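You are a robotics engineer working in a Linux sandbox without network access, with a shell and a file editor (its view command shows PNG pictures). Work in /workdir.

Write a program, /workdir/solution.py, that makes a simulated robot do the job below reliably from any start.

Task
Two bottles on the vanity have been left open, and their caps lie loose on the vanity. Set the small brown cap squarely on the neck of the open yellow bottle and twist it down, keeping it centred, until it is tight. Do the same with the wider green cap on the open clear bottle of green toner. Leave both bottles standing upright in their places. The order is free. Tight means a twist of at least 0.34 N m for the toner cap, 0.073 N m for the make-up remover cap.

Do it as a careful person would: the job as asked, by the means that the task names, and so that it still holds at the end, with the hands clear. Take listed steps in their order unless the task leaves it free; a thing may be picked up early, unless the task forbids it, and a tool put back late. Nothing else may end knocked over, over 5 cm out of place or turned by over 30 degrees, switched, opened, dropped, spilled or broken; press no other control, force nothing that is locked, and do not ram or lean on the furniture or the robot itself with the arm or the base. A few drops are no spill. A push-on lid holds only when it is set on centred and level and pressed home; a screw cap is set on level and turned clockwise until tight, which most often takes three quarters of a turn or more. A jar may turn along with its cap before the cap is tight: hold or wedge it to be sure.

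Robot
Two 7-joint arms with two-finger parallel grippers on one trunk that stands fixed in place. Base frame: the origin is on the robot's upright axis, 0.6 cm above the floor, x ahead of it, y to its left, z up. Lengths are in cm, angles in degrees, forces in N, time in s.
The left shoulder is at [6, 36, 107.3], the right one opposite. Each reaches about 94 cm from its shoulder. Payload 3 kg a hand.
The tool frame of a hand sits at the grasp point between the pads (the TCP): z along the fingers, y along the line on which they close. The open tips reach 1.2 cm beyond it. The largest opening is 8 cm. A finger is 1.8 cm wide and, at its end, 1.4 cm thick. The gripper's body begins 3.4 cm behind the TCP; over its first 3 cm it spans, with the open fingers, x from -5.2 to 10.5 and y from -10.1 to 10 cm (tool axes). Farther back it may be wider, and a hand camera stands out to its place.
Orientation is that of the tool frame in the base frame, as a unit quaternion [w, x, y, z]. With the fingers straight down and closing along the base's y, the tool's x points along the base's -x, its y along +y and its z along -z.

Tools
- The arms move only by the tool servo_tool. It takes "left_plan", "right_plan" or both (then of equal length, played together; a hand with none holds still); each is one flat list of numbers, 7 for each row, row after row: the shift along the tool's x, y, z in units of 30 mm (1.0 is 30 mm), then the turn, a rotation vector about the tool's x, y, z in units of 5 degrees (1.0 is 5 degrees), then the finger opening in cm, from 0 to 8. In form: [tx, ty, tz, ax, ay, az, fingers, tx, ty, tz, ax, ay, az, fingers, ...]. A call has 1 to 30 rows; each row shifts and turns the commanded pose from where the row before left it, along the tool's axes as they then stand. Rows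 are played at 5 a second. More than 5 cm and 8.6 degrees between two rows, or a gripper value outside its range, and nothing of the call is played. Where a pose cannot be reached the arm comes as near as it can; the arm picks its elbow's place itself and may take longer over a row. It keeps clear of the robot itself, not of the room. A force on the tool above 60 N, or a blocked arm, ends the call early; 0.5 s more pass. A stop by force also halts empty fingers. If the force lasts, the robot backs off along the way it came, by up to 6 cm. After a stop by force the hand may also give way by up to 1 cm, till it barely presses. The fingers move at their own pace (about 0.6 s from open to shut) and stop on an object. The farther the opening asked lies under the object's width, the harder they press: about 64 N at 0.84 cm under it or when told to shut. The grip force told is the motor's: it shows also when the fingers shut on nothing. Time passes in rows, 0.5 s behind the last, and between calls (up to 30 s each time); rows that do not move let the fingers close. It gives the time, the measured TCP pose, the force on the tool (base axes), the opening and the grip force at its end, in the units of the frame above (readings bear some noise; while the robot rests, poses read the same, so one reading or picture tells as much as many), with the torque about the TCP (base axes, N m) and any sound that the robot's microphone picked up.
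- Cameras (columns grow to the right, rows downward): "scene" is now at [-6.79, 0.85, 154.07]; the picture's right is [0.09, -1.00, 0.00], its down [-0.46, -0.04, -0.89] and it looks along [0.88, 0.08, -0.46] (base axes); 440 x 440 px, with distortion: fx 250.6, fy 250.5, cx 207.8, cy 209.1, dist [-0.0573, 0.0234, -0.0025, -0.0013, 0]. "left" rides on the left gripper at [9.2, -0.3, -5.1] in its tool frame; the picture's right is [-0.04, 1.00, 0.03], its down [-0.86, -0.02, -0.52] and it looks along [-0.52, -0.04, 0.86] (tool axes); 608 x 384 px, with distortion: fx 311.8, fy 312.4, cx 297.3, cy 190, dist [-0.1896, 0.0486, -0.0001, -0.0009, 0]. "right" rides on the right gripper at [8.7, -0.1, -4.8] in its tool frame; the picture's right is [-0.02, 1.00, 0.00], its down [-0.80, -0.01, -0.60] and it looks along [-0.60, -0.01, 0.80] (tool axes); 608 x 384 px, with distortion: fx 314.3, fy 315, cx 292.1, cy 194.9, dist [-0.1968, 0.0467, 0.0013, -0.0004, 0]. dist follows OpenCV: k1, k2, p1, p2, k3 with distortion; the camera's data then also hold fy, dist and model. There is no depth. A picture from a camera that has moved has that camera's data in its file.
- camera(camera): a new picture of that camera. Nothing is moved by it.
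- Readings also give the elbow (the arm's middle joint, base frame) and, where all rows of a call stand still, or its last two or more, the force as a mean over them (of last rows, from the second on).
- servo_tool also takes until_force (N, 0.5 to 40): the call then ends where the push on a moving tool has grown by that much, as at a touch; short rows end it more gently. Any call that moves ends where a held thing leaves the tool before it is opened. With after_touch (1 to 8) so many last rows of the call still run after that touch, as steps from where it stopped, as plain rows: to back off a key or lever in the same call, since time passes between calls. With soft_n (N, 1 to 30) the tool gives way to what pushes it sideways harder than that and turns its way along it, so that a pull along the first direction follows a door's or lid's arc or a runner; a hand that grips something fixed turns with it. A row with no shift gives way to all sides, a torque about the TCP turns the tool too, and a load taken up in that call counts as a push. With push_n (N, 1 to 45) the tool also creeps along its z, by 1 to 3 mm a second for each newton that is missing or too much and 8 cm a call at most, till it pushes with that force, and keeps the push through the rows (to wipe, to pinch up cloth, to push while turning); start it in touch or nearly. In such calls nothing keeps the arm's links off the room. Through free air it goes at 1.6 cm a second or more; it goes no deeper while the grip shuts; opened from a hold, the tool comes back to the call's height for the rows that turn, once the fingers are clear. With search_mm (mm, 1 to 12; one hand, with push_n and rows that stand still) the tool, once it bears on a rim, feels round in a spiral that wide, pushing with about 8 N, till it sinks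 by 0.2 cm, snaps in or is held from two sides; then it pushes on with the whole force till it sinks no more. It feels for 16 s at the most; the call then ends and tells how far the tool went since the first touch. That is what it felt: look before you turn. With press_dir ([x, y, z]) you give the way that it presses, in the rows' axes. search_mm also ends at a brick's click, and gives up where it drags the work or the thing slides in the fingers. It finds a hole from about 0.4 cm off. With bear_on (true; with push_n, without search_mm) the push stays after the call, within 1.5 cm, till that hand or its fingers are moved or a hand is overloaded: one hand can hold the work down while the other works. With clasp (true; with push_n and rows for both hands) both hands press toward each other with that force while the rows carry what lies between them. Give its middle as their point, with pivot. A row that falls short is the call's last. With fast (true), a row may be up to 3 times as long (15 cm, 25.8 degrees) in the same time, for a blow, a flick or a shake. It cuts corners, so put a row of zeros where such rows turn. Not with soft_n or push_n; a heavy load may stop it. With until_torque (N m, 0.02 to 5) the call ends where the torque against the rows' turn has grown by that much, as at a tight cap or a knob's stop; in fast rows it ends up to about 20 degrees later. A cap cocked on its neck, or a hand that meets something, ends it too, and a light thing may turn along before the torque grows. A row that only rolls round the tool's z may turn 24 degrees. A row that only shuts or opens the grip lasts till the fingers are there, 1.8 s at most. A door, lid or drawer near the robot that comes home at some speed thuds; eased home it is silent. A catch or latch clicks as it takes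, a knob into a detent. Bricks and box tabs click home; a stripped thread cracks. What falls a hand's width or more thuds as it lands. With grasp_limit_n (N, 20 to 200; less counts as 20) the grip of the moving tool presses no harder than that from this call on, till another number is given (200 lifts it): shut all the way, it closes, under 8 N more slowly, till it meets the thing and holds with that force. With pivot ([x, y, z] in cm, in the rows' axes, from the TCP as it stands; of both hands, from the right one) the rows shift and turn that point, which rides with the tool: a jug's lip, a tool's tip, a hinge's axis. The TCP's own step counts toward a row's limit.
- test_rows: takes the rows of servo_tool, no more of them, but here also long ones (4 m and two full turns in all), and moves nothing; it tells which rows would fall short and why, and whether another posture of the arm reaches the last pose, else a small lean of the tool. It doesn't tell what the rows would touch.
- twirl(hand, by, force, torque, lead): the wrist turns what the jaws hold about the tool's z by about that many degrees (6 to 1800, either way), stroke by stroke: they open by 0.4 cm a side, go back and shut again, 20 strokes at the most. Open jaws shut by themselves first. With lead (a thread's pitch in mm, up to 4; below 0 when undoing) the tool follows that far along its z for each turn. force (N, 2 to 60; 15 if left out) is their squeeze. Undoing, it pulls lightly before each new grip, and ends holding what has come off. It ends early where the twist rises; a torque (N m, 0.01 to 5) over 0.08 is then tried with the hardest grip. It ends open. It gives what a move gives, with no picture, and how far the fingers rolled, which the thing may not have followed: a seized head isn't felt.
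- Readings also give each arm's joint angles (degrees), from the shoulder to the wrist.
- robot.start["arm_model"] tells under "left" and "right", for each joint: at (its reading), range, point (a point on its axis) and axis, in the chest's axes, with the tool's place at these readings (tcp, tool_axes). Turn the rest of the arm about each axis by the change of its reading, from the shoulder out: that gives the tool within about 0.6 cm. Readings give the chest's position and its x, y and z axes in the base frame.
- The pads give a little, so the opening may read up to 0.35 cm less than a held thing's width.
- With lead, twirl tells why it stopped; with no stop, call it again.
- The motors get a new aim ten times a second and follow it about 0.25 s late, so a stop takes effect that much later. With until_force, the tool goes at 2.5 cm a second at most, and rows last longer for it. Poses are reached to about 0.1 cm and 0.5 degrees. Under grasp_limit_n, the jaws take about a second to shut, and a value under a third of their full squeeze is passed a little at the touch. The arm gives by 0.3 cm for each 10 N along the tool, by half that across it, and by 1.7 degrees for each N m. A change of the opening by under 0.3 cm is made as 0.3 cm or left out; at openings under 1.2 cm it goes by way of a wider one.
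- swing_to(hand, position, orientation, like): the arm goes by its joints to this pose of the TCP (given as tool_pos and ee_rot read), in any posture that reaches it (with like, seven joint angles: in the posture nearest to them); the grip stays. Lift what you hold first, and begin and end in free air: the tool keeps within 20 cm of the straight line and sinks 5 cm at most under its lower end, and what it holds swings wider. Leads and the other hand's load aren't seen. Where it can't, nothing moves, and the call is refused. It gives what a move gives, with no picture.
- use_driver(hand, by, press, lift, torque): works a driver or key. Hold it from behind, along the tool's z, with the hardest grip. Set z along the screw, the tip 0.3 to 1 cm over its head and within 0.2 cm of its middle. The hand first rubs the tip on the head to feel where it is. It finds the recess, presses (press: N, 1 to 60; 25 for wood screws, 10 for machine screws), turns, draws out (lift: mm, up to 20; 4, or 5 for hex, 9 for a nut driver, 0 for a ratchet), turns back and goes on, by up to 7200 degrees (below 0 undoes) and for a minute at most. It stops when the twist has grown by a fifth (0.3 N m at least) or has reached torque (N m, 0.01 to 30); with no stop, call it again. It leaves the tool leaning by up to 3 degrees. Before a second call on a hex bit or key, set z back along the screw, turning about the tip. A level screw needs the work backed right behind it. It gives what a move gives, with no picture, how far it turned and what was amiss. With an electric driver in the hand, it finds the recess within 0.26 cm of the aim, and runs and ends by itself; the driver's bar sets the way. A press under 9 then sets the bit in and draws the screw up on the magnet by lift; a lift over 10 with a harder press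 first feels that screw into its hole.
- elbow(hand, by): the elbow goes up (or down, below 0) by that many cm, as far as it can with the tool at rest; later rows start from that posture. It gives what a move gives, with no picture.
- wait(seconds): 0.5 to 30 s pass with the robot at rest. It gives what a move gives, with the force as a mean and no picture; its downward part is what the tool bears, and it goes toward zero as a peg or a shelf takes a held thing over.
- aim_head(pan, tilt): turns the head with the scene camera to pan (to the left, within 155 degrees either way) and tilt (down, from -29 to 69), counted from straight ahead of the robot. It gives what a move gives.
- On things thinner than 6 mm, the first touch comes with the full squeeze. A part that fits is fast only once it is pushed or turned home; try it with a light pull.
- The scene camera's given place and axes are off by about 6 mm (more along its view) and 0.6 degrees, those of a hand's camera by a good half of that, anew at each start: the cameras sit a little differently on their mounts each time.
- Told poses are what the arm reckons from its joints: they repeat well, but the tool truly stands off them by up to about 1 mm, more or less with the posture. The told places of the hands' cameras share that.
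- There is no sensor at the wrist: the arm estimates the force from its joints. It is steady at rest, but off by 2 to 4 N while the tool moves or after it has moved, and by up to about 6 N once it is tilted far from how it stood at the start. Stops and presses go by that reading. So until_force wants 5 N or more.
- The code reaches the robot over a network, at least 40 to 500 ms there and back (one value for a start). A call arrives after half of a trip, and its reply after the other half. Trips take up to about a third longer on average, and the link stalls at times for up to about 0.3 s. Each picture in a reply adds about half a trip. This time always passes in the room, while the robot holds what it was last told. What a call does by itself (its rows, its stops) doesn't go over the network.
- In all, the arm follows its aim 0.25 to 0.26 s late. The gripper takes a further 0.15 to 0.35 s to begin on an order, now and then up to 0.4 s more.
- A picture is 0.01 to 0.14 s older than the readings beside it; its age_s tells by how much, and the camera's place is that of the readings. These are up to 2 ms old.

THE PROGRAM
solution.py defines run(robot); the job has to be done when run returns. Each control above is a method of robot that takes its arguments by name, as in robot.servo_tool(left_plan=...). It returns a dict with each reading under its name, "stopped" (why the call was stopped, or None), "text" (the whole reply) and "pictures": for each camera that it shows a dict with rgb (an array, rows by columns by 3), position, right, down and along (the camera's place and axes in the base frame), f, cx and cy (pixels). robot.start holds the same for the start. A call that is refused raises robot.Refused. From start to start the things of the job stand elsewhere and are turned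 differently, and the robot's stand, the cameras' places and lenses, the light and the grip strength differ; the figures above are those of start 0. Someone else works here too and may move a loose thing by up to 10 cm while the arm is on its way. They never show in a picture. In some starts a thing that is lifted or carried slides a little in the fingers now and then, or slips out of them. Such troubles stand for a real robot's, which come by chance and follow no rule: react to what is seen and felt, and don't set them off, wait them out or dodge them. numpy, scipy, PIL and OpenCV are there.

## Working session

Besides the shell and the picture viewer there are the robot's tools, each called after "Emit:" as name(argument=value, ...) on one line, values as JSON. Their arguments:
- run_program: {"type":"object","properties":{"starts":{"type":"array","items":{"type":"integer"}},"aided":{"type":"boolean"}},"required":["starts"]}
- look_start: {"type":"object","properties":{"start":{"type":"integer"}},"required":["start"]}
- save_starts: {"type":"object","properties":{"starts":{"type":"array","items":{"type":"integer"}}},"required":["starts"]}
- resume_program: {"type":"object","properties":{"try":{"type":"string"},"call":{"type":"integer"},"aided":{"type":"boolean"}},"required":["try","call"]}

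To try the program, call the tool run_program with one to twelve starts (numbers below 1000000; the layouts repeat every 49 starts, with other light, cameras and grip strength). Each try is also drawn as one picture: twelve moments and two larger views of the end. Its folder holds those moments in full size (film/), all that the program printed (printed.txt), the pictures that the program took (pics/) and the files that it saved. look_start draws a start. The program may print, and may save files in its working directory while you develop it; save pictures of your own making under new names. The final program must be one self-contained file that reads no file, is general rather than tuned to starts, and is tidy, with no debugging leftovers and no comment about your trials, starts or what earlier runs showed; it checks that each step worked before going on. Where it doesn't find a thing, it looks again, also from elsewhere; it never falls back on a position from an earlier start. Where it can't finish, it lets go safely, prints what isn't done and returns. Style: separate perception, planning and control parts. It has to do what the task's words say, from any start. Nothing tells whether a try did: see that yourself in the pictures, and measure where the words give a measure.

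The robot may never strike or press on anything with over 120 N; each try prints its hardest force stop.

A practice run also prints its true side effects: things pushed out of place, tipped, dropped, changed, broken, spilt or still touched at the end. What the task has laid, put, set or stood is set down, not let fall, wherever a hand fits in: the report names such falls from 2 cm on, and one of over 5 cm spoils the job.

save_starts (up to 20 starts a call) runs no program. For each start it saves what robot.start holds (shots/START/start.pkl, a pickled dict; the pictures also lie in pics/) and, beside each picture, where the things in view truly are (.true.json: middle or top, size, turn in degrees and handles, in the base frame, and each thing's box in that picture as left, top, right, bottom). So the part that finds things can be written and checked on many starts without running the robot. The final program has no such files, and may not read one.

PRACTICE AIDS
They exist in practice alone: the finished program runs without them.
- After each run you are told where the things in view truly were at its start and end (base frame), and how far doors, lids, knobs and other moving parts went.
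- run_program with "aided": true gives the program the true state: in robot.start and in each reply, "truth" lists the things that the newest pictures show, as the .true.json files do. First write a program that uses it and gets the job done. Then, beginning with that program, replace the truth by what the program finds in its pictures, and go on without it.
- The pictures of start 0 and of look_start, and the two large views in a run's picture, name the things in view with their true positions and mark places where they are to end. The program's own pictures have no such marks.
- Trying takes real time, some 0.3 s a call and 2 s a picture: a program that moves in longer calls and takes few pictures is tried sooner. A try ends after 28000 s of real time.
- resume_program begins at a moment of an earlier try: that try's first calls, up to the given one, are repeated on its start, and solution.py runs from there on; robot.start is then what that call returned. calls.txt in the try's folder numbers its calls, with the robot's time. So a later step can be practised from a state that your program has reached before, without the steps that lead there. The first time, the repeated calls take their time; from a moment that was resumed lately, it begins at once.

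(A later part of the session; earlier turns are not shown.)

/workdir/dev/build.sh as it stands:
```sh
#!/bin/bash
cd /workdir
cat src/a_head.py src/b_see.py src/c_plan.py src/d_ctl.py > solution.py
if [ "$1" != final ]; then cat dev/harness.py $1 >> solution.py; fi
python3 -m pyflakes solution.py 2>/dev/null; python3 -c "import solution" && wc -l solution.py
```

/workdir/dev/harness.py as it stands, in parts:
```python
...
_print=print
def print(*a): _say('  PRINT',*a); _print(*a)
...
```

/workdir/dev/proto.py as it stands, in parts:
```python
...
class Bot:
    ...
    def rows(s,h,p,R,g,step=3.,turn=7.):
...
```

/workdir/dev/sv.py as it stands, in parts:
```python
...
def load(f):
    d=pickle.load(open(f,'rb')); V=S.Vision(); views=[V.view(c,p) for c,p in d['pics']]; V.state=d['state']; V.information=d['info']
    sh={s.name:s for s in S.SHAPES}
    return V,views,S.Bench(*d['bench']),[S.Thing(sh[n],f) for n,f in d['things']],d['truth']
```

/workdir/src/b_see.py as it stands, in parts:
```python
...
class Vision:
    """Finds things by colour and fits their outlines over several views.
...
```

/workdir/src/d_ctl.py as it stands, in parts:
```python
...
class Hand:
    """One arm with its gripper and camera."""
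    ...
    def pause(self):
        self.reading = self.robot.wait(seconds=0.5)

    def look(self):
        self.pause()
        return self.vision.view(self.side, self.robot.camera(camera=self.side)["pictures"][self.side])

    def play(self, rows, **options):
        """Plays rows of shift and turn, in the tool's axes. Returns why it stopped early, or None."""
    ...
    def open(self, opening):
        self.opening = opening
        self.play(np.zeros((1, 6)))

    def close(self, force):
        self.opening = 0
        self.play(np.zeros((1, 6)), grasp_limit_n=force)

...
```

```bash
cd /workdir && grep -n "PRINT\|STOP\|SHOVE" runs/018_start4/trace.txt | cut -c1-200; echo; awk '/green cap is no longer/{f=1} f{print; c++} c>150{exit}' runs/018_start4/trace.txt | grep -v "SEE\|TRUE" | cut -c1-150 | head -120
```

```text
24:   SHOVE green cap (3, -5)
25:   SHOVE brown cap (-4, -6)
39:42 68.5 bring/set_down L [63.1   8.65 97.52] F [ 0.4  1.  -2.8] g 4.19 {'until_force': 6}  STOP the force on the tool changed by as much as was asked; the c
59:  PRINT close bottle: the green cap is no longer where it was seen
70:91 130.4 bring/set_down L [74.16 11.01 97.7 ] F [ 0.1 -1.6 -3.1] g 4.19 {'until_force': 6}  STOP the force on the tool changed by as much as was asked; the c
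88:114 164.4 shift_cap/lower_cap R [63.47 -2.38 87.66] F [ 0.1 -0.7  0.8] g 3.87 {'until_force': 6}  STOP the force on the tool changed by as much as was asked; the c
107:140 207.8 bring/set_down L [63.05  8.67 97.5 ] F [ 0.9  1.5 -3.7] g 4.19 {'until_force': 6}  STOP the force on the tool changed by as much as was asked; the c
140:192 270.7 close_bottle/seat_cap R [ 63.1    8.52 102.35] F [-0.1 -0.3  1.5] g 3.94 {'until_force': 6}  STOP the force on the tool changed by as much as was asked; the c
153:209 312.7 tighten/tug R [ 63.13   8.5  102.96] F [ 0.7 -0.4 -1.9] g 3.96 {'until_force': 6}  STOP the force on the tool changed by as much as was asked; the c
157:214 338.0 close_bottle/tighten R [ 63.26   8.66 102.59] F [10.6  6.2 -2.2] g 5.85 {'by': 60.0} {'fingers rolled': 31.0, 'strokes': 2} STOP the twist at the wrist rose to the torque asked for
158:216 340.6 bring/rest_right_hand R [ 63.54   8.34 105.36] F [ 0.1 -0.8  1.5] g 5.97   STOP the force on the tool passed its limit at 69 N (the readings
159:  PRINT park: the right hand did not arrive (stopped in row 6 (right hand): the force on the tool passed its limit at 69 N (the readings are from after the stop); the commanded pose is now the mea
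167:224 373.5 bring/set_down L [ 64.38 -28.26  97.48] F [ 1.2 -0.3 -4.4] g 4.17 {'until_force': 6}  STOP the force on the tool changed by as much as was asked; the c
187:253 422.4 bring/set_down L [63.15  8.64 96.27] F [ 0.6  0.3 -2.2] g 4.19 {'until_force': 6}  STOP the force on the tool changed by as much as was asked; the c
207:  PRINT close bottle: the brown cap is no longer where it was seen
233:326 511.5 close_bottle/seat_cap R [ 63.07   8.58 101.69] F [ 0.4 -0.9  1.4] g 2.44 {'until_force': 6}  STOP the force on the tool changed by as much as was asked; the c
247:345 554.3 tighten/tug R [ 63.11   8.59 102.01] F [ 1.2 -0.5 -2.2] g 2.44 {'until_force': 6}  STOP the force on the tool changed by as much as was asked; the c
251:350 579.1 close_bottle/tighten R [ 63.07   8.58 101.77] F [ 0.  -0.5 -1. ] g 3.89 {'by': 60.0} {'fingers rolled': 37.0, 'strokes': 2} STOP the twist at the wrist rose to the torque asked for
260:360 601.9 bring/set_down L [82.02  8.28 96.43] F [ 0.   0.4 -3.8] g 4.19 {'until_force': 6}  STOP the force on the tool changed by as much as was asked; the c
282:390 663.8 bring/set_down L [74.14 11.13 97.89] F [ 0.9  1.2 -1.2] g 4.19 {'until_force': 6}  STOP the force on the tool changed by as much as was asked; the c
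290:  PRINT Both caps are tight and both bottles are back.

  PRINT close bottle: the green cap is no longer where it was seen
78 108.0 locate/look_from R [ 65.59  -3.08 111.09] F [ 1.1 -0.5  0.3] g 5.4   
79 110.4 locate/look_from R [ 66.18  -6.27 113.05] F [0.9 0.2 0.1] g 5.4   
82 113.9 locate/look_from R [ 67.07  -2.17 113.23] F [ 0.3 -1.5  0.6] g 5.4   
85 118.7 bring/rest_right_hand R [ 62.2  -36.47 116.16] F [ 0.7 -0.6  0.3] g 5.4   
86 119.7 bring/carry L [63.04  8.66 97.97] F [ 2.1  1.4 -5.2] g 4.19 {'until_force': 7}  
87 121.1 bring/carry L [62.93 10.71 98.03] F [ 0.3 -1.8 -3.9] g 4.19 {'until_force': 7}  
88 121.8 bring/carry L [63.   10.58 98.46] F [-0.3 -0.3 -6. ] g 4.19 {'until_force': 7}  
89 126.2 bring/carry L [72.23 10.95 98.85] F [-1.   0.3 -5.7] g 4.19 {'until_force': 7}  
90 127.5 bring/carry L [74.16 11.03 98.81] F [ 0.4 -0.8 -4.9] g 4.19 {'until_force': 7}  
91 130.4 bring/set_down L [74.16 11.01 97.7 ] F [ 0.1 -1.6 -3.1] g 4.19 {'until_force': 6}  STOP the force on the tool changed by as much as was asked
92 131.5 set_down/release_bottle L [74.16 11.01 97.69] F [ 0.1 -1.6 -3.2] g 5.47   
93 133.9 set_down/release_bottle L [71.14 17.36 98.01] F [ 1.1 -1.1 -3.2] g 5.47   
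98 139.4 shift_cap/clear_hands L [ 71.24  17.4  116.07] F [ 0.9  1.3 -5.1] g 5.47   
99 142.0 shift_cap/clear_hands L [ 54.92  34.   117.97] F [ 1.9 -0.4 -2.6] g 5.47   
100 146.1 shift_cap/pick_cap R [ 62.33   1.84 111.13] F [0.  0.5 0.6] g 5.4   
101 147.8 shift_cap/pick_cap R [ 62.47   1.77 103.57] F [0.3 0.4 1.9] g 5.4   
104 150.9 shift_cap/pick_cap R [62.39  1.91 94.49] F [-0.1 -1.4  0.4] g 5.4   
107 153.2 shift_cap/pick_cap R [62.35  1.83 90.19] F [ 0.4 -0.1 -0.2] g 5.4   
108 155.2 shift_cap/pick_cap R [62.45  1.79 87.54] F [-0.1 -0.3  0.8] g 5.4 {'until_force': 8}  
109 155.9 shift_cap/pick_cap R [62.44  1.9  87.65] F [ 0.2 -0.2  1.3] g 5.4   
111 158.7 shift_cap/pick_cap R [62.45  1.89 87.64] F [ 0.8 -1.4  0.8] g 3.87 {'grasp_limit_n': 25}  
112 159.7 close_bottle/shift_cap R [62.45  1.93 88.66] F [ 0.9  0.  -0.6] g 3.87   
113 161.8 close_bottle/shift_cap R [63.51 -2.37 88.63] F [-0.6 -0.4  0.4] g 3.87   
114 164.4 shift_cap/lower_cap R [63.47 -2.38 87.66] F [ 0.1 -0.7  0.8] g 3.87 {'until_force': 6}  STOP the force on the tool changed by as much as was
115 165.4 shift_cap/lower_cap R [63.46 -2.38 87.65] F [ 0.  -0.7  0.9] g 5.37   
116 167.3 shift_cap/lower_cap R [63.45 -2.4  94.61] F [-0.3 -0.3  0.5] g 5.37   
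119 171.5 bring/rest_right_hand R [ 63.47  -2.34 111.14] F [ 0.5  0.1 -0.7] g 5.37   
120 174.8 bring/rest_right_hand R [ 62.19 -36.39 116.1 ] F [ 0.6 -0.6 -0.1] g 5.37   
121 177.4 take_bottle/faces_bottle L [ 71.23  17.2  116.09] F [ 0.6  1.4 -3.8] g 5.47   
122 185.2 take_bottle/faces_bottle L [71.21 17.31 97.98] F [ 0.1  0.7 -3.4] g 5.47 {'until_force': 15}  
127 188.9 bring/take_bottle L [72.54 14.56 97.71] F [-0.3  1.9 -2.3] g 5.47   
132 193.5 bring/take_bottle L [74.19 10.93 97.73] F [ 2.5  1.1 -2.8] g 5.47 {'until_force': 9}  
133 194.2 bring/take_bottle L [74.29 11.08 97.73] F [ 0.9  1.8 -4.2] g 5.47   
135 196.9 bring/take_bottle L [74.29 11.07 97.73] F [ 0.7  1.7 -4.2] g 4.19 {'grasp_limit_n': 50}  
136 197.9 bring/carry L [74.2  11.03 98.18] F [ 1.6  0.  -6.2] g 4.19 {'until_force': 7}  
137 199.2 bring/carry L [72.21 10.88 98.29] F [ 1.7 -1.1 -4.5] g 4.19 {'until_force': 7}  
138 203.6 bring/carry L [63.08 10.61 98.54] F [ 2.9 -0.4 -6. ] g 4.19 {'until_force': 7}  
139 204.9 bring/carry L [63.07  8.67 98.71] F [ 0.9  2.1 -5.4] g 4.19 {'until_force': 7}  
140 207.8 bring/set_down L [63.05  8.67 97.5 ] F [ 0.9  1.5 -3.7] g 4.19 {'until_force': 6}  STOP the force on the tool changed by as much as was aske
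141 208.9 set_down/release_bottle L [63.05  8.67 97.5 ] F [ 0.6  1.4 -3.3] g 5.47   
142 211.3 set_down/release_bottle L [60.14 15.09 97.87] F [ 3.1 -0.2 -5.1] g 5.47   
151 217.5 close_bottle/take_bottle L [61.32 12.16 97.49] F [ 0.2  1.7 -4.2] g 5.47   
156 222.1 close_bottle/take_bottle L [63.06  8.67 97.5 ] F [ 0.8  0.8 -2.5] g 5.47 {'until_force': 9}  
157 223.0 close_bottle/take_bottle L [63.05  8.67 97.48] F [ 0.9  0.5 -2.8] g 5.47   
159 225.7 close_bottle/take_bottle L [63.05  8.67 97.49] F [ 0.8  0.3 -2.6] g 4.17 {'grasp_limit_n': 50}  
160 230.0 close_bottle/measure_mouth R [ 63.     8.59 111.08] F [ 0.4 -0.5  0.8] g 5.37   
161 230.8 close_bottle/measure_mouth R [ 62.94   8.72 109.84] F [ 1.2 -1.2  0.2] g 5.37   
164 234.3 close_bottle/measure_mouth R [ 63.1    8.62 108.32] F [ 0.9 -0.8  0.3] g 5.37   
167 237.8 close_bottle/measure_mouth R [ 63.02   8.54 107.31] F [1.4 0.4 0.3] g 5.37   
170 240.3 close_bottle/pick_cap R [ 63.02   8.65 111.11] F [ 1.1 -0.4 -0.9] g 5.37   
171 242.1 close_bottle/pick_cap R [ 63.45  -2.46 111.07] F [ 0.7 -0.1  0.9] g 5.37   
172 243.6 close_bottle/pick_cap R [ 63.38  -2.38 103.87] F [ 0.7 -1.3  0.3] g 5.37   
175 246.8 close_bottle/pick_cap R [63.47 -2.44 94.87] F [0.3 0.3 0.2] g 5.37   
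178 249.3 close_bottle/pick_cap R [63.5  -2.4  90.36] F [ 2.  -0.8  0.6] g 5.37   
179 251.2 close_bottle/pick_cap R [63.39 -2.42 87.92] F [0.7 0.5 1.3] g 5.37 {'until_force': 8}  
180 252.0 close_bottle/pick_cap R [63.4 -2.4 87.9] F [0.8 0.5 1.1] g 5.37   
182 254.6 close_bottle/pick_cap R [63.4  -2.39 87.92] F [0.6 0.1 3.1] g 3.94 {'grasp_limit_n': 25}  
183 257.9 close_bottle/seat_cap R [ 63.51  -2.52 107.64] F [ 0.6 -0.8 -0.1] g 3.94   
184 259.5 close_bottle/seat_cap R [ 63.16   8.53 107.57] F [ 1.4 -0.5 -0.6] g 3.94   
185 260.2 close_bottle/seat_cap R [ 63.1    8.51 107.06] F [ 0.4 -0.8  0.4] g 3.94   
     RIM 0.3 true offset [ 0.01 -0.03 -0.34] seen [ 0.   0.  -0.3]
188 262.5 close_bottle/seat_cap R [ 63.02   8.54 105.16] F [0.3 0.2 0.4] g 3.94   
190 264.3 close_bottle/seat_cap R [ 63.1    8.47 105.13] F [-0.3  0.   0.4] g 3.94   
192 270.7 close_bottle/seat_cap R [ 63.1    8.52 102.35] F [-0.1 -0.3  1.5] g 3.94 {'until_force': 6}  STOP the force on the tool changed by as much a
193 272.2 close_bottle/seat_cap R [ 63.09   8.54 102.35] F [-0.7 -0.9  6.2] g 3.94 {'push_n': 6}  
     RIM 0.3 true offset [ 0.01 -0.04 -0.4 ] seen [ 0.   0.  -0.3]
196 274.8 close_bottle/seat_cap R [ 63.09   8.53 102.35] F [ 0.1 -0.2  0.9] g 5.44   
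197 275.5 close_bottle/tighten R [ 63.09   8.45 102.64] F [ 0.5 -0.3  0.4] g 5.44   
199 283.8 close_bottle/tighten R [ 63.13   8.46 102.61] F [ 0.5 -0.5  0.8] g 6.04 {'by': 60.0} {'fingers rolled': 60.0, 'strokes': 1} 
200 286.1 close_bottle/tighten R [ 63.07   8.49 102.9 ] F [ 0.2 -0.3  0.2] g 6.04   
202 294.7 close_bottle/tighten R [ 63.06   8.49 102.82] F [0.5 0.  0.5] g 6.04 {'by': 60.0} {'fingers rolled': 60.0, 'strokes': 1} 
203 297.1 close_bottle/tighten R [ 63.08   8.49 102.77] F [ 0.4 -0.3 -0.1] g 6.04   
205 305.4 close_bottle/tighten R [ 63.04   8.5  102.73] F [0.5 0.6 0.2] g 6.01 {'by': 60.0} {'fingers rolled': 60.0, 'strokes': 1} 
206 307.7 close_bottle/tighten R [ 63.07   8.51 102.73] F [1.5 0.2 0. ] g 6.01   
208 310.7 tighten/tug R [ 63.07   8.5  102.73] F [ 1.5  0.1 -0.1] g 3.96 {'grasp_limit_n': 25}  
209 312.7 tighten/tug R [ 63.13   8.5  102.96] F [ 0.7 -0.4 -1.9] g 3.96 {'until_force': 6}  STOP the force on the tool changed by as much as was aske
210 313.6 tighten/tug R [ 63.04   8.45 102.86] F [ 1.9 -0.3  2. ] g 3.96   
211 319.7 close_bottle/tighten R [ 63.08   8.46 102.86] F [ 0.3 -0.1  0.5] g 6.06 {'by': 60.0} {'fingers rolled': 60.0, 'strokes': 1} 
212 322.0 close_bottle/tighten R [ 63.07   8.46 102.59] F [1.3 0.6 0.4] g 6.06   
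214 338.0 close_bottle/tighten R [ 63.26   8.66 102.59] F [10.6  6.2 -2.2] g 5.85 {'by': 60.0} {'fingers rolled': 31.0, 'strokes': 2} STOP the twist a
216 340.6 bring/rest_right_hand R [ 63.54   8.34 105.36] F [ 0.1 -0.8  1.5] g 5.97   STOP the force on the tool passed its limit at 69 N (the readings
  PRINT park: the right hand did not arrive (stopped in row 6 (right hand): the force on the tool passed its limit at 69 N (the readings are from afte
217 342.0 bring/rest_right_hand R [ 63.49   8.32 110.86] F [ 0.2 -0.6 -2. ] g 5.97   
218 346.3 bring/rest_right_hand R [ 62.16 -36.4  116.21] F [ 1.5 -0.5  0.6] g 5.97   
219 348.5 bring/carry L [ 62.78   7.73 103.8 ] F [ 1.2  0.8 -7.5] g 4.17 {'until_force': 7}  
220 354.1 bring/carry L [ 63.45  -4.65 103.17] F [ 2.   1.8 -4.2] g 4.17 {'until_force': 7}  
221 359.4 bring/carry L [ 64.07 -16.55 102.51] F [ 1.6  1.3 -5.2] g 4.17 {'until_force': 7}  
222 364.9 bring/carry L [ 64.52 -28.41 102.08] F [ 0.8  1.7 -5.1] g 4.17 {'until_force': 7}  
223 369.4 bring/set_down L [ 64.4  -28.33  99.26] F [ 1.8  0.7 -3.4] g 4.17 {'until_force': 6}  
224 373.5 bring/set_down L [ 64.38 -28.26  97.48] F [ 1.2 -0.3 -4.4] g 4.17 {'until_force': 6}  STOP the force on the tool changed by as much as was a
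225 374.6 set_down/release_bottle L [ 64.38 -28.26  97.48] F [ 1.2 -0.4 -4.4] g 5.47   
226 377.0 set_down/release_bottle L [ 61.4  -21.88  97.8 ] F [ 2.3  0.6 -4.7] g 5.47   
232 383.7 take_bottle/faces_bottle L [ 61.39 -21.87 116.16] F [ 1.1  1.  -4.6] g 5.47   
233 387.5 take_bottle/faces_bottle L [ 78.29  13.99 116.23] F [-0.4 -0.9 -5. ] g 5.47   
234 395.8 take_bottle/faces_bottle L [78.22 14.09 96.6 ] F [ 2.1  0.9 -1.9] g 5.47 {'until_force': 15}  
239 399.6 bring/take_bottle L [79.84 11.6  96.57] F [ 0.3  0.9 -4.5] g 5.47   
244 404.5 bring/take_bottle L [81.97  8.31 96.5 ] F [ 0.3  1.5 -5.2] g 5.47 {'until_force': 9}  
245 405.2 bring/take_bottle L [82.08  8.2  96.48] F [ 0.3  2.6 -4.7] g 5.47   
247 407.9 bring/take_bottle L [82.08  8.2  96.5 ] F [-0.1  0.7 -4.5] g 4.19 {'grasp_limit_n': 50}  
248 408.7 bring/carry L [82.    8.24 96.98] F [-0.3 -1.5 -5.9] g 4.19 {'until_force': 7}  
249 410.4 bring/carry L [79.99 10.27 97.05] F [ 1.8  1.  -6.9] g 4.19 {'until_force': 7}  
250 414.4 bring/carry L [71.51  9.87 97.29] F [ 3.2  1.7 -5.7] g 4.19 {'until_force': 7}  
251 418.4 bring/carry L [62.99  9.47 97.59] F [ 2.6  0.  -7.4] g 4.19 {'until_force': 7}  
252 419.3 bring/carry L [63.1   8.66 97.6 ] F [ 0.7  2.  -4.9] g 4.19 {'until_force': 7}  
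253 422.4 bring/set_down L [63.15  8.64 96.27] F [ 0.6  0.3 -2.2] g 4.19 {'until_force': 6}  STOP the force on the tool changed by as much as was aske
254 423.5 set_down/release_bottle L [63.15  8.64 96.27] F [ 0.5  0.2 -1.9] g 5.47   
255 425.8 set_down/release_bottle L [60.16 14.93 96.58] F [ 1.1 -0.1 -4. ] g 5.47   
264 432.0 close_bottle/take_bottle L [61.35 12.44 96.17] F [-0.4  1.2 -5.3] g 5.47   
269 436.8 close_bottle/take_bottle L [63.15  8.83 96.1 ] F [ 0.9  0.9 -2.6] g 5.47 {'until_force': 9}  
270 437.6 close_bottle/take_bottle L [63.04  8.71 96.2 ] F [ 1.4  1.2 -3.5] g 5.47   
272 440.2 close_bottle/take_bottle L [63.05  8.73 96.2 ] F [ 0.9  1.5 -3. ] g 4.19 {'grasp_limit_n': 50}  
273 444.6 close_bottle/measure_mouth R [ 63.04   8.89 111.15] F [ 0.4 -0.6 -1.1] g 3.98   
274 445.6 close_bottle/measure_mouth R [ 63.13   8.72 108.26] F [ 0.8 -0.8 -0.3] g 3.98   
277 449.0 close_bottle/measure_mouth R [ 63.09   8.82 106.76] F [ 1.1 -0.5  0.3] g 3.98   
280 452.6 close_bottle/measure_mouth R [ 63.08   8.83 105.82] F [ 0.8 -0.6  0.5] g 3.98   
283 455.6 close_bottle/pick_cap R [ 63.06   8.89 111.03] F [ 0.4  0.3 -0.1] g 3.98   
284 458.9 close_bottle/pick_cap R [ 65.33 -15.29 111.08] F [0.5 1.  1. ] g 3.98   
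285 460.7 close_bottle/pick_cap R [ 65.21 -15.07 103.55] F [0.8 0.7 0.1] g 3.98   
  PRINT close bottle: the brown cap is no longer where it was seen
```

```bash
cd /workdir && python3 - <<'EOF'
import pickle,numpy as np
np.set_printoptions(suppress=True,precision=2,linewidth=200)
from scipy.spatial.transform import Rotation as R
L=pickle.load(open('runs/018_start4/log.pkl','rb'))
for i in list(range(196,221)):
    k,kw,r=L[i]
    if k=='camera': continue
    w,x,y,z=r['right_ee_rot']; A=R.from_quat([x,y,z,w]).as_matrix()
    print(i,k,r['t'],'L',np.array(r['left_tool_pos']),np.array(r['left_wrist_force']),r['left_finger_gap'],'R',np.array(r['right_tool_pos']),np.array(r['right_wrist_force']),np.array(r['right_wrist_torque']),'hd %.0f'%np.degrees(np.arctan2(-A[1,0],-A[0,0])),r['right_joint angles'])
print(L[214][2]['text'][:1500]); print(L[216][2]['text'][:600])
print(L[219][1])
EOF
ls runs/018_start4/film runs/018_start4/pics | head -40
```

```text
196 servo_tool 274.8 L [63.02  8.66 97.49] [ 0.1 -1.  -4.3] 4.17 R [ 63.09   8.53 102.35] [ 0.1 -0.2  0.9] [-0.2  -0.2   0.07] hd 145 [16.8, 37.8, 29.9, 75.7, -19.0, 71.0, -97.8]
197 servo_tool 275.5 L [63.03  8.67 97.49] [-0.1 -0.9 -4.2] 4.17 R [ 63.09   8.45 102.64] [ 0.5 -0.3  0.4] [-0.1  -0.1  -0.02] hd 145 [16.8, 37.9, 29.9, 75.0, -18.7, 72.0, -97.6]
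198 wait 276.5 L [63.03  8.66 97.49] [-0.1 -1.  -4.3] 4.17 R [ 63.09   8.44 102.64] [ 0.6 -0.4  0.3] [-0.08 -0.08 -0.02] hd 145 [16.8, 37.9, 29.9, 75.0, -18.7, 72.0, -97.6]
199 twirl 283.8 L [63.02  8.66 97.49] [-0.1  0.4 -3.2] 4.17 R [ 63.13   8.46 102.61] [ 0.5 -0.5  0.8] [ 0.01 -0.17 -0.15] hd 85 [23.2, 35.8, 20.4, 75.8, -12.2, 70.2, -40.7]
200 servo_tool 286.1 L [63.03  8.67 97.49] [ 0.1  0.6 -3.1] 4.17 R [ 63.07   8.49 102.9 ] [ 0.2 -0.3  0.2] [-0.09 -0.22  0.11] hd 145 [17.1, 37.7, 29.6, 74.8, -18.7, 72.2, -98.1]
201 wait 287.2 L [63.03  8.67 97.49] [ 0.2  0.5 -3.1] 4.17 R [ 63.07   8.5  102.9 ] [ 0.1 -0.3  0.2] [-0.1  -0.23  0.11] hd 145 [17.2, 37.7, 29.6, 74.8, -18.7, 72.2, -97.9]
202 twirl 294.7 L [63.03  8.67 97.49] [ 0.9 -0.3 -4. ] 4.17 R [ 63.06   8.49 102.82] [0.5 0.  0.5] [ 0.01 -0.22 -0.1 ] hd 85 [23.6, 36.0, 20.1, 74.9, -12.2, 71.4, -41.1]
203 servo_tool 297.1 L [63.03  8.67 97.49] [ 0.9 -0.1 -4.2] 4.17 R [ 63.08   8.49 102.77] [ 0.4 -0.3 -0.1] [-0.04 -0.19 -0.03] hd 145 [17.4, 37.8, 29.3, 74.7, -18.6, 72.3, -97.8]
204 wait 298.1 L [63.03  8.67 97.49] [ 0.7 -0.2 -4.2] 4.17 R [ 63.07   8.51 102.78] [ 0.4 -0.3  0.3] [-0.03 -0.22 -0.01] hd 145 [17.5, 37.8, 29.2, 74.7, -18.5, 72.3, -97.5]
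205 twirl 305.4 L [63.03  8.66 97.49] [ 0.5 -1.2 -4. ] 4.17 R [ 63.04   8.5  102.73] [0.5 0.6 0.2] [-0.31 -0.02 -0.02] hd 85 [23.8, 35.9, 19.8, 75.1, -12.1, 71.1, -40.6]
206 servo_tool 307.7 L [63.02  8.67 97.49] [ 0.1 -1.  -3.5] 4.17 R [ 63.07   8.51 102.73] [1.5 0.2 0. ] [ 0.    0.03 -0.04] hd 145 [17.5, 37.7, 29.1, 75.0, -18.4, 71.9, -97.9]
207 wait 308.8 L [63.03  8.67 97.49] [ 0.2 -1.1 -3.9] 4.17 R [ 63.07   8.5  102.73] [ 1.6  0.1 -0.1] [ 0.01  0.03 -0.04] hd 145 [17.5, 37.7, 29.1, 75.0, -18.4, 71.9, -97.9]
208 servo_tool 310.7 L [63.03  8.67 97.49] [ 0.3 -1.1 -3.8] 4.17 R [ 63.07   8.5  102.73] [ 1.5  0.1 -0.1] [ 0.    0.04 -0.03] hd 145 [17.5, 37.7, 29.1, 75.0, -18.4, 71.9, -97.9]
209 servo_tool 312.7 L [63.06  8.63 97.73] [ 1.3  0.  -4.3] 4.17 R [ 63.13   8.5  102.96] [ 0.7 -0.4 -1.9] [ 0.06  0.01 -0.06] hd 145 [17.5, 37.6, 29.1, 74.8, -18.4, 72.1, -98.0]
210 servo_tool 313.6 L [63.03  8.59 97.61] [ 0.8  0.9 -6.9] 4.17 R [ 63.04   8.45 102.86] [ 1.9 -0.3  2. ] [ 0.09 -0.02  0.05] hd 145 [17.4, 37.4, 29.1, 75.2, -18.4, 71.8, -97.9]
211 twirl 319.7 L [63.08  8.63 97.7 ] [ 1.5 -0.3 -6.1] 4.17 R [ 63.08   8.46 102.86] [ 0.3 -0.1  0.5] [-0.09 -0.25 -0.08] hd 85 [23.9, 35.8, 19.6, 75.1, -12.0, 71.1, -41.1]
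212 servo_tool 322.0 L [63.08  8.63 97.69] [ 2.5 -1.  -6.8] 4.17 R [ 63.07   8.46 102.59] [1.3 0.6 0.4] [-0.19 -0.02 -0.06] hd 145 [17.5, 37.5, 29.0, 75.4, -18.3, 71.6, -98.2]
213 wait 323.1 L [63.08  8.63 97.7 ] [ 2.5 -0.8 -6.9] 4.17 R [ 63.05   8.48 102.62] [1.3 0.7 0.6] [-0.19 -0.03 -0.07] hd 145 [17.5, 37.5, 28.9, 75.4, -18.3, 71.6, -98.0]
214 twirl 338.0 L [62.7   8.09 97.73] [-9.1 -7.7 -4.4] 4.17 R [ 63.26   8.66 102.59] [10.6  6.2 -2.2] [-0.04 -0.4  -0.21] hd 141 [18.2, 37.7, 28.1, 74.8, -17.8, 71.4, -94.1]
215 wait 339.0 L [62.7   8.09 97.73] [-9.  -7.5 -4.6] 4.17 R [ 63.26   8.67 102.59] [10.5  6.2 -2.2] [-0.04 -0.4  -0.21] hd 141 [18.2, 37.7, 28.1, 74.9, -17.8, 71.4, -94.2]
216 servo_tool 340.6 L [ 62.95   7.71 100.05] [ 1.3  0.9 -5.1] 4.17 R [ 63.54   8.34 105.36] [ 0.1 -0.8  1.5] [-0.1  -0.2  -0.18] hd 141 [18.0, 35.9, 28.1, 73.9, -17.7, 72.8, -94.5]
217 servo_tool 342.0 L [ 62.91   7.67 100.23] [ 1.5  0.5 -5.3] 4.17 R [ 63.49   8.32 110.86] [ 0.2 -0.6 -2. ] [ 0.24 -0.07 -0.05] hd 141 [19.6, 36.1, 28.3, 65.0, -17.1, 81.9, -95.6]
218 servo_tool 346.3 L [ 62.9    7.68 100.24] [ 0.3  0.5 -5.9] 4.17 R [ 62.16 -36.4  116.21] [ 1.5 -0.5  0.6] [ 0.05  0.   -0.04] hd 70 [-16.2, -3.5, 9.7, 111.5, 21.6, 68.3, -83.8]
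219 servo_tool 348.5 L [ 62.78   7.73 103.8 ] [ 1.2  0.8 -7.5] 4.17 R [ 62.19 -36.4  116.19] [ 1.6 -0.1 -0.3] [0.01 0.03 0.  ] hd 70 [-16.2, -3.5, 9.8, 111.4, 21.4, 68.3, -83.8]
220 servo_tool 354.1 L [ 63.45  -4.65 103.17] [ 2.   1.8 -4.2] 4.17 R [ 62.19 -36.4  116.19] [ 1.3 -0.2  0. ] [ 0.03  0.   -0.01] hd 70 [-16.2, -3.5, 9.8, 111.4, 21.4, 68.3, -83.8]
t: 338.0
left_tool_pos: [62.7, 8.09, 97.73]
left_ee_rot: [0.544, 0.422, 0.64, -0.341]
left_wrist_force: [-9.1, -7.7, -4.4]
left_mean force: [-7.93, -5.73, -4.42]
left_wrist_torque: [0.31, -0.54, -0.1]
left_finger_gap: 4.17
left_finger_force: 50.0
left_joint angles: [-0.2, 17.8, 16.6, 126.7, 116.8, 55.3, -151.7]
left_elbow: [23.19, 33.7, 134.98]
right_tool_pos: [63.26, 8.66, 102.59]
right_ee_rot: [-0.002, 0.943, -0.334, 0.003]
right_wrist_force: [10.6, 6.2, -2.2]
right_mean force: [9.39, 5.21, -1.62]
right_wrist_torque: [-0.04, -0.4, -0.21]
right_finger_gap: 5.85
right_finger_force: 0.1
right_joint angles: [18.2, 37.7, 28.1, 74.8, -17.8, 71.4, -94.1]
right_elbow: [28.61, -24.51, 127.8]
chest position: [0.01, -0.0, 107.29]
chest axes: [[1.0, 0.0, 0.0], [0.0, 1.0, 0.0], [0.0, 0.0, 1.0]]
head pan, tilt: [5.2, 37.3]
fingers rolled: 31.0
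strokes: 2
stopped: the twist at the wrist rose to the torque asked for
t: 340.6
left_tool_pos: [62.95, 7.71, 100.05]
left_ee_rot: [0.549, 0.417, 0.634, -0.35]
left_wrist_force: [1.3, 0.9, -5.1]
left_wrist_torque: [-0.41, 0.0, -0.16]
left_finger_gap: 4.17
left_finger_force: 49.6
left_joint angles: [-0.3, 15.9, 16.9, 126.5, 116.5, 56.0, -149.3]
left_elbow: [22.19, 33.69, 135.5]
right_tool_pos: [63.54, 8.34, 105.36]
right_ee_rot: [-0.007, 0.942, -0.335, 0.013]
right_wrist_force: [0.1, -0.8, 1.5]
right_wrist_torque: [-0.1, -0.2, -0.18]
right_finger_gap: 5.97
right_finger_force: 0.0
right_joint angles: [18.0, 35.9, 28.1, 73.9, -17.7, 72.8, -94.5]
right_elbow: [27.99, 
{'left_plan': [-0.14815281787257464, -0.0009280297937857756, -0.025941474225862914, -0.0015253150905434197, 0.0014700970194465013, -0.005309521315876733, 0.0, -0.14814904351007813, -0.0009932201997268628, -0.025960608401525764, -0.0015253150905434197, 0.0014700970194465013, -0.005309521315876733, 0.0, -0.1481452364877984, -0.0010584063018032365, -0.025979750768013895, -0.0015253150905434197, 0.0014700970194465013, -0.005309521315876733, 0.0, -0.14814139680668295, -0.001123588083792475, -0.025998901320563483, -0.0015253150905434197, 0.0014700970194465013, -0.005309521315876733, 0.0, -0.1481375244676873, -0.0011887655294732311, -0.026018060054408664, -0.0015253150905434197, 0.0014700970194465013, -0.005309521315876733, 0.0, -0.14813361947177514, -0.001253938622625238, -0.02603722696478153, -0.0015253150905434197, 0.0014700970194465013, -0.005309521315876733, 0.0, -0.14812968181991829, -0.0013191073470293106, -0.026056402046912144, -0.0015253150905434197, 0.0014700970194465013, -0.005309521315876733, 0.0, -0.14812571151309661, -0.0013842716864673526, -0.026075585296028523, -0.0015253150905434197, 0.0014700970194465013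, -0.005309521315876733, 0.0], 'until_force': 7}
runs/018_start4/film:
00_0s.png
01_22s.png
02_64s.png
03_87s.png
04_110s.png
05_160s.png
06_198s.png
07_275s.png
08_359s.png
09_445s.png
10_615s.png
11_675s.png

runs/018_start4/pics:
000_left.json
000_left.png
000_right.json
000_right.png
000_scene.json
000_scene.png
006_right.json
006_right.png
010_right.json
010_right.png
014_right.json
014_right.png
017_right.json
017_right.png
021_right.json
021_right.png
024_right.json
024_right.png
033_left.json
033_left.png
035_right.json
035_right.png
038_left.json
038_left.png
041_right.json
```

```bash
cd /workdir && python3 - <<'EOF'
import pickle,numpy as np,glob
np.set_printoptions(suppress=True,precision=2,linewidth=220)
from scipy.spatial.transform import Rotation as R
def hd(r):
    w,x,y,z=r['right_ee_rot']; A=R.from_quat([x,y,z,w]).as_matrix(); return np.degrees(np.arctan2(-A[1,0],-A[0,0]))
n=0;m=0; rows=[]
for f in sorted(glob.glob('runs/*/log.pkl')):
    try: L=pickle.load(open(f,'rb'))
    except Exception as e: continue
    for i,e in enumerate(L):
        if len(e)!=3: break
        k,kw,r=e
        if k=='twirl':
            F=np.array(r['right_wrist_force']); d=np.array(r['left_tool_pos'])-L[i-1][2]['left_tool_pos']
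            if r['stopped']:
                n+=1; rows.append((f[5:-8],kw['torque'],np.linalg.norm(F[:2]),np.linalg.norm(d[:2]),r['right_tool_pos'][2]-r['left_tool_pos'][2],r['fingers rolled'],r['strokes'],hd(r),r['t']-L[i-1][2]['t']))
            if np.linalg.norm(F[:2])>4.5 or np.linalg.norm(d[:2])>0.25:
                m+=1
                print(f[5:-8],i,kw['torque'],bool(r['stopped']),'F',F,'dL',d,'gap',r['right_finger_gap'],'hd %.0f'%hd(r),r['fingers rolled'],r['strokes'],'dz %.2f'%(r['right_tool_pos'][2]-r['left_tool_pos'][2]))
                for j in range(i+1,min(i+4,len(L))):
                    q=L[j][2]
                    if L[j][0]!='camera': print('      ',L[j][0],np.array(q['right_tool_pos'])-r['right_tool_pos'],np.array(q['right_wrist_force']),np.array(q['left_tool_pos'])-r['left_tool_pos'],(q['stopped'] or '')[:30])
print(n,m)
g=[r for r in rows if r[1]>0.4 and r[0]>='014']
print(len(g)); 
for r in g: print(r[0],'%.1f %.2f dz %.2f'%r[2:5],r[5],r[6],'%.0f %.1f'%r[7:9],end=' | ')
EOF
```

```text
Traceback (most recent call last):
  File "<stdin>", line 14, in <module>
KeyError: 'left_tool_pos'
```

```bash
cd /workdir && cat > dev/stuck.py <<'EOF'
import pickle,numpy as np,glob,sys
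np.set_printoptions(suppress=True,precision=2,linewidth=220)
from scipy.spatial.transform import Rotation as R
def hd(r):
    w,x,y,z=r['right_ee_rot']; A=R.from_quat([x,y,z,w]).as_matrix(); return np.degrees(np.arctan2(-A[1,0],-A[0,0]))
n=0;m=0; rows=[]
for f in sorted(glob.glob('runs/%s*/log.pkl'%(sys.argv[1] if len(sys.argv)>1 else ''))):
    L=[e for e in pickle.load(open(f,'rb')) if len(e)==3 and 'left_tool_pos' in e[2]]
    for i,(k,kw,r) in enumerate(L):
        if k=='twirl':
            F=np.array(r['right_wrist_force']); d=np.array(r['left_tool_pos'])-L[i-1][2]['left_tool_pos']
            if r['stopped']:
                n+=1; rows.append((f[5:-8],kw['torque'],np.linalg.norm(F[:2]),np.linalg.norm(d[:2]),r['right_tool_pos'][2]-r['left_tool_pos'][2],r['fingers rolled'],r['strokes'],hd(r),r['t']-L[i-1][2]['t']))
            if np.linalg.norm(F[:2])>4.5 or np.linalg.norm(d[:2])>0.3:
                m+=1
                print(f[5:-8],i,kw['torque'],bool(r['stopped']),'F',F,'dL',d,'gap',r['right_finger_gap'],'hd %.0f'%hd(r),r['fingers rolled'],r['strokes'],'dz %.2f'%(r['right_tool_pos'][2]-r['left_tool_pos'][2]))
                for j in range(i+1,min(i+3,len(L))):
                    q=L[j][2]
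                    print('      ',L[j][0],np.array(q['right_tool_pos'])-r['right_tool_pos'],np.array(q['right_wrist_force']),np.array(q['left_tool_pos'])-r['left_tool_pos'],(q['stopped'] or '')[:30])
print(n,m)
for t in (0.55,0.25):
    g=np.array([r[2:] for r in rows if r[1]==t]); print(t,len(g)); print(np.percentile(g,[0,10,50,90,100],axis=0))
EOF
python3 dev/stuck.py
```

```text
016_start9 74 0.55 False F [-3.   4.5  7.1] dL [0.13 0.03 0.  ] gap 5.99 hd 85 60.0 1 dz 7.14
       wait [0. 0. 0.] [-3.   4.5  7.1] [0. 0. 0.] 
       servo_tool [ 1.1  -0.35 -2.08] [-0.6  1.8  1.2] [-0.1   0.05  0.  ] 
017_start34 197 0.25 False F [ 8.4 -1.5 -0.4] dL [ 0.07  0.35 -0.03] gap 3.8 hd 85 60.0 1 dz 5.51
       servo_tool [-0.62  0.3   0.37] [ 1.6 -2.5 -1.6] [ 0.21  0.08 -0.03] 
       wait [-0.61  0.29  0.27] [ 1.7 -2.  -1.3] [ 0.21  0.08 -0.03] 
018_start4 170 0.55 True F [10.6  6.2 -2.2] dL [-0.38 -0.54  0.03] gap 5.85 hd 141 31.0 2 dz 4.86
       wait [0.   0.01 0.  ] [10.5  6.2 -2.2] [0. 0. 0.] 
       servo_tool [ 0.28 -0.32  2.77] [ 0.1 -0.8  1.5] [ 0.25 -0.38  2.32] stopped in row 6 (right hand):
84 3
0.55 42
[[  0.2    0.     4.86   2.     1.   111.03  14.6 ]
 [  0.63   0.     4.96  17.4    2.   121.55  14.71]
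 [  1.21   0.     5.09  32.     2.   135.59  15.5 ]
 [  2.51   0.01   5.25  41.5    2.   139.29  16.76]
 [ 12.28   0.66   5.41  48.     2.   140.99  19.  ]]
0.25 42
[[  0.28   0.     5.3    2.     2.   110.11  13.6 ]
 [  0.42   0.     5.38  22.     2.   113.9   13.81]
 [  1.17   0.     5.53  34.5    2.   135.36  14.6 ]
 [  2.28   0.01   5.67  41.6    2.   138.59  15.19]
 [  3.99   0.01   6.01  48.     2.   139.65  16.1 ]]
```

```bash
cd /workdir && python3 - <<'EOF'
import pickle,numpy as np
np.set_printoptions(suppress=True,precision=2,linewidth=200)
from scipy.spatial.transform import Rotation as R
L=pickle.load(open('runs/017_start34/log.pkl','rb'))
for i in list(range(230,256)):
    k,kw,r=L[i]
    if k in('camera',): continue
    w,x,y,z=r['right_ee_rot']; A=R.from_quat([x,y,z,w]).as_matrix()
    w,x,y,z=r['left_ee_rot']; B=R.from_quat([x,y,z,w]).as_matrix()
    print(i,k,r['t'],'L',np.array(r['left_tool_pos']),np.array(r['left_wrist_force']),'R',np.array(r['right_tool_pos']),np.array(r['right_wrist_force']),np.array(r['right_wrist_torque']),r['right_finger_gap'],'hd %.0f'%np.degrees(np.arctan2(-A[1,0],-A[0,0])),'Ldip %.0f'%np.degrees(-np.arcsin(B[2,2])))
L=pickle.load(open('runs/018_start4/log.pkl','rb'))
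for i in (213,214):
    r=L[i][2]; w,x,y,z=r['left_ee_rot']; B=R.from_quat([x,y,z,w]).as_matrix(); print(B, r['left_wrist_torque'],r['left_wrist_force'],r['right_wrist_torque'],r['right_wrist_force'])
EOF
grep -n "SEE measure toner" runs/018_start4/trace.txt | sed -n 1,40p | cut -c1-160 | tail -12
```

```text
231 servo_tool 409.3 L [60.54 11.18 96.6 ] [-2.1 -2.4  1.1] R [ 60.65  11.1  103.5 ] [ 0.  -1.7  1.4] [0.26 0.1  0.03] 2.44 hd 145 Ldip 15
232 wait 410.4 L [60.54 11.18 96.6 ] [-2.2 -2.3  1.1] R [ 60.66  11.11 103.53] [ 0.1 -1.8  1.4] [0.25 0.09 0.03] 2.44 hd 145 Ldip 15
233 servo_tool 411.3 L [60.54 11.18 96.6 ] [-2.2 -2.4  1. ] R [ 60.53  11.07 103.57] [ 1.1 -1.6  1.6] [ 0.16  0.22 -0.03] 2.44 hd 145 Ldip 15
234 wait 412.4 L [60.54 11.17 96.6 ] [-2.  -2.4  1.1] R [ 60.52  11.07 103.59] [ 1.1 -1.7  1.5] [ 0.19  0.22 -0.04] 2.44 hd 145 Ldip 15
235 servo_tool 416.1 L [60.52 11.16 96.6 ] [-3.  -3.2  1.2] R [ 60.57  11.08 102.21] [ 1.8 -2.   1.5] [0.17 0.19 0.01] 2.44 hd 145 Ldip 15
236 servo_tool 417.7 L [60.52 11.17 96.6 ] [-2.6 -3.   1.1] R [ 60.58  11.09 102.21] [ 1.6 -2.3  6.5] [ 0.03  0.25 -0.02] 2.44 hd 145 Ldip 15
237 wait 418.8 L [60.52 11.17 96.6 ] [-2.7 -3.   1. ] R [ 60.57  11.09 102.21] [ 1.7 -2.3  6.5] [ 0.03  0.23 -0.02] 2.44 hd 145 Ldip 15
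239 servo_tool 420.6 L [60.3  10.78 96.64] [-9.2 -8.5  1.7] R [ 60.7   11.21 102.2 ] [8.1 4.3 0.7] [0.09 0.3  0.03] 3.86 hd 145 Ldip 15
240 servo_tool 421.4 L [60.25 10.73 96.66] [-10.8  -9.9   2.2] R [ 60.58  11.1  102.21] [11.   6.  -0.7] [0.11 0.36 0.16] 3.83 hd 145 Ldip 15
241 wait 422.6 L [60.25 10.72 96.66] [-10.4  -9.5   2. ] R [ 60.58  11.09 102.21] [10.8  5.8 -0.2] [0.12 0.39 0.18] 3.83 hd 145 Ldip 15
242 twirl 430.1 L [60.32 11.07 96.63] [-8.8 -1.9  1.3] R [ 60.87  10.95 102.14] [ 8.4 -1.5 -0.4] [0.08 0.32 0.  ] 3.8 hd 85 Ldip 15
243 servo_tool 432.7 L [60.53 11.15 96.6 ] [-4.  -2.1  1.4] R [ 60.25  11.25 102.51] [ 1.6 -2.5 -1.6] [0.2  0.27 0.07] 3.83 hd 145 Ldip 15
244 wait 433.8 L [60.53 11.15 96.6 ] [-3.7 -2.2  1.4] R [ 60.26  11.24 102.41] [ 1.7 -2.  -1.3] [0.18 0.27 0.05] 3.83 hd 145 Ldip 15
245 servo_tool 434.7 L [60.53 11.15 96.6 ] [-3.5 -2.2  1.8] R [ 60.56  11.1  102.42] [ 1.6 -1.6 -1.4] [0.08 0.34 0.1 ] 3.83 hd 145 Ldip 15
246 wait 435.8 L [60.53 11.15 96.6 ] [-3.6 -2.2  1.5] R [ 60.55  11.1  102.42] [ 1.6 -1.6 -1.4] [0.06 0.33 0.09] 3.83 hd 145 Ldip 15
247 twirl 443.2 L [60.53 11.15 96.6 ] [-3.5 -2.7  1. ] R [ 60.53  11.09 102.36] [-0.3  0.6  0.2] [-0.19  0.14  0.01] 3.89 hd 85 Ldip 15
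248 servo_tool 445.6 L [60.53 11.16 96.6 ] [-3.1 -2.6  1.7] R [ 60.51  11.1  102.39] [-0.1 -0.7  1.4] [0.01 0.03 0.14] 3.89 hd 145 Ldip 15
249 wait 446.8 L [60.53 11.15 96.6 ] [-3.2 -2.7  1. ] R [ 60.52  11.08 102.39] [-0.1 -0.9  1.1] [0.03 0.08 0.13] 3.89 hd 145 Ldip 15
250 twirl 454.2 L [60.53 11.14 96.6 ] [-2.9 -3.   1.1] R [ 60.51  11.11 102.33] [ 0.  -2.6  0.9] [ 0.2   0.21 -0.01] 3.89 hd 85 Ldip 15
251 servo_tool 456.6 L [60.53 11.15 96.6 ] [-3.3 -2.8  1.6] R [ 60.57  11.06 102.24] [ 0.  -1.6 -0.9] [ 0.2   0.2  -0.04] 3.89 hd 145 Ldip 15
252 wait 457.8 L [60.53 11.15 96.6 ] [-3.  -2.8  1.1] R [ 60.56  11.07 102.24] [ 0.1 -1.5 -1. ] [ 0.19  0.19 -0.06] 3.89 hd 145 Ldip 15
253 servo_tool 459.6 L [60.53 11.13 96.6 ] [-3.4 -3.2  1. ] R [ 60.57  11.08 102.25] [ 0.5 -1.  -1. ] [ 0.21  0.21 -0.01] 2.48 hd 145 Ldip 15
254 servo_tool 461.6 L [60.59 11.14 96.73] [-2.5 -3.   0.4] R [ 60.6   11.09 102.38] [ 0.  -1.1 -2.2] [ 0.06  0.24 -0.02] 2.48 hd 145 Ldip 15
255 servo_tool 462.4 L [60.52 11.13 96.67] [-3.6 -2.7 -1.8] R [ 60.54  11.06 102.35] [ 1.6 -1.2 -0.1] [0.07 0.2  0.  ] 2.48 hd 145 Ldip 15
[[-0.07  0.91  0.42]
 [ 0.16  0.42 -0.89]
 [-0.98  0.   -0.17]] [-0.54, -0.11, -0.2] [2.5, -0.8, -6.9] [-0.19, -0.03, -0.07] [1.3, 0.7, 0.6]
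[[-0.05  0.91  0.41]
 [ 0.17  0.41 -0.9 ]
 [-0.98  0.02 -0.18]] [0.31, -0.54, -0.1] [-9.1, -7.7, -4.4] [-0.04, -0.4, -0.21] [10.6, 6.2, -2.2]
54:     SEE measure toner bottle [63.09  8.59 86.11] tilt 0.5 err [-0.03  0.02  0.01] sup [0.83 0.84 0.84]
74:     SEE measure toner bottle [74.22 10.94 86.34] tilt 0.0 err [-0.08  0.04  0.04] sup [0.92 0.53]
97:     SEE measure toner bottle [74.24 10.95 86.34] tilt 0.0 err [-0.06  0.05  0.04] sup [0.92 0.55]
99:     SEE measure toner bottle [74.22 11.   86.33] tilt 0.0 err [-0.08  0.1   0.03] sup [0.95 0.77]
111:     SEE measure toner bottle [63.05  8.55 86.12] tilt 0.0 err [-0.05  0.05  0.12] sup [0.84 0.39]
112:     SEE measure toner bottle [63.04  8.55 86.12] tilt 0.0 err [-0.06  0.05  0.12] sup [0.83 0.38]
114:     SEE measure toner bottle [63.02  8.65 86.09] tilt 0.0 err [-0.08  0.15  0.09] sup [0.94 0.39]
122:     SEE measure toner bottle [63.13  8.57 86.12] tilt 0.3 err [0.   0.04 0.02] sup [0.81 0.83 0.86]
172:     SEE measure toner bottle [ 64.34 -28.25  86.21] tilt 0.0 err [-0.06 -0.05  0.21] sup [0.86 0.88]
269:     SEE measure toner bottle [ 64.35 -28.25  86.21] tilt 0.0 err [-0.05 -0.05  0.21] sup [0.86 0.88]
271:     SEE measure toner bottle [ 64.36 -28.25  86.2 ] tilt 0.0 err [-0.04 -0.05  0.2 ] sup [0.55 0.92]
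287:     SEE measure toner bottle [74.04 11.17 86.32] tilt 0.0 err [-0.06  0.07  0.02] sup [0.86 0.67]
```

View /workdir/runs/018_start4/film/07_275s.png

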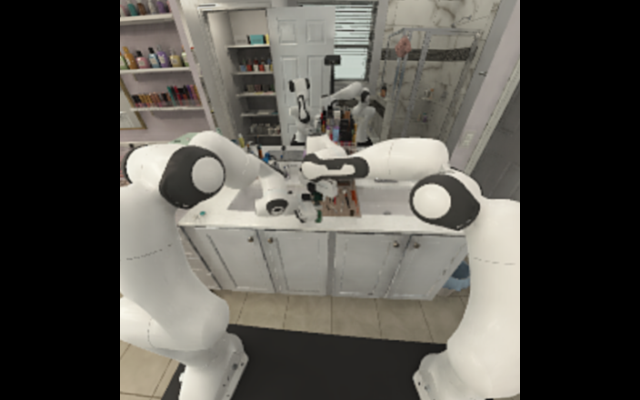

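```bash
cd /workdir && sed -n 212,217p runs/018_start4/calls.txt | cut -c1-160; cat > dev/x_c.py <<'EOF'

# ---------------- experiment: a cap that hangs on a finger
def run(robot):
    v=Vision(); R=Hand(robot,'right',v); 
    def show(tag):
        r=R.reading; _print(tag,'L',np.array(r['left_tool_pos']),'R',np.array(r['right_tool_pos']),'F',np.array(r['right_wrist_force']),r['right_finger_gap'],(r['stopped'] or '')[-70:])
    R.pause(); show('start'); R.look(); Hand(robot,'left',v).look()
    R.close(20); show('closed'); R.open(5.4); show('open'); 
    R.close(20); show('closed'); R.open(4.5); show('open 4.5')
    for a in (10,-10):
        R.play([[0,0,0,0,0,a/5]]*5); show('roll %d'%a)
    R.open(5.4); show('open'); R.open(4.5)
    for a in (.5,-1,.5):
        R.play([[a/5,0,0,0,0,0]]*5); show('x %.1f'%a)
    R.open(5.4); show('open')
    R.play([[0,0,-.15,0,0,0]]*20,until_force=12); show('rise')
EOF
dev/build.sh dev/x_c.py
```

```text
212 322.0 s servo_tool
213 323.1 s wait
214 338.0 s twirl
215 339.0 s wait
216 340.6 s servo_tool
217 342.0 s servo_tool
1336 solution.py
```

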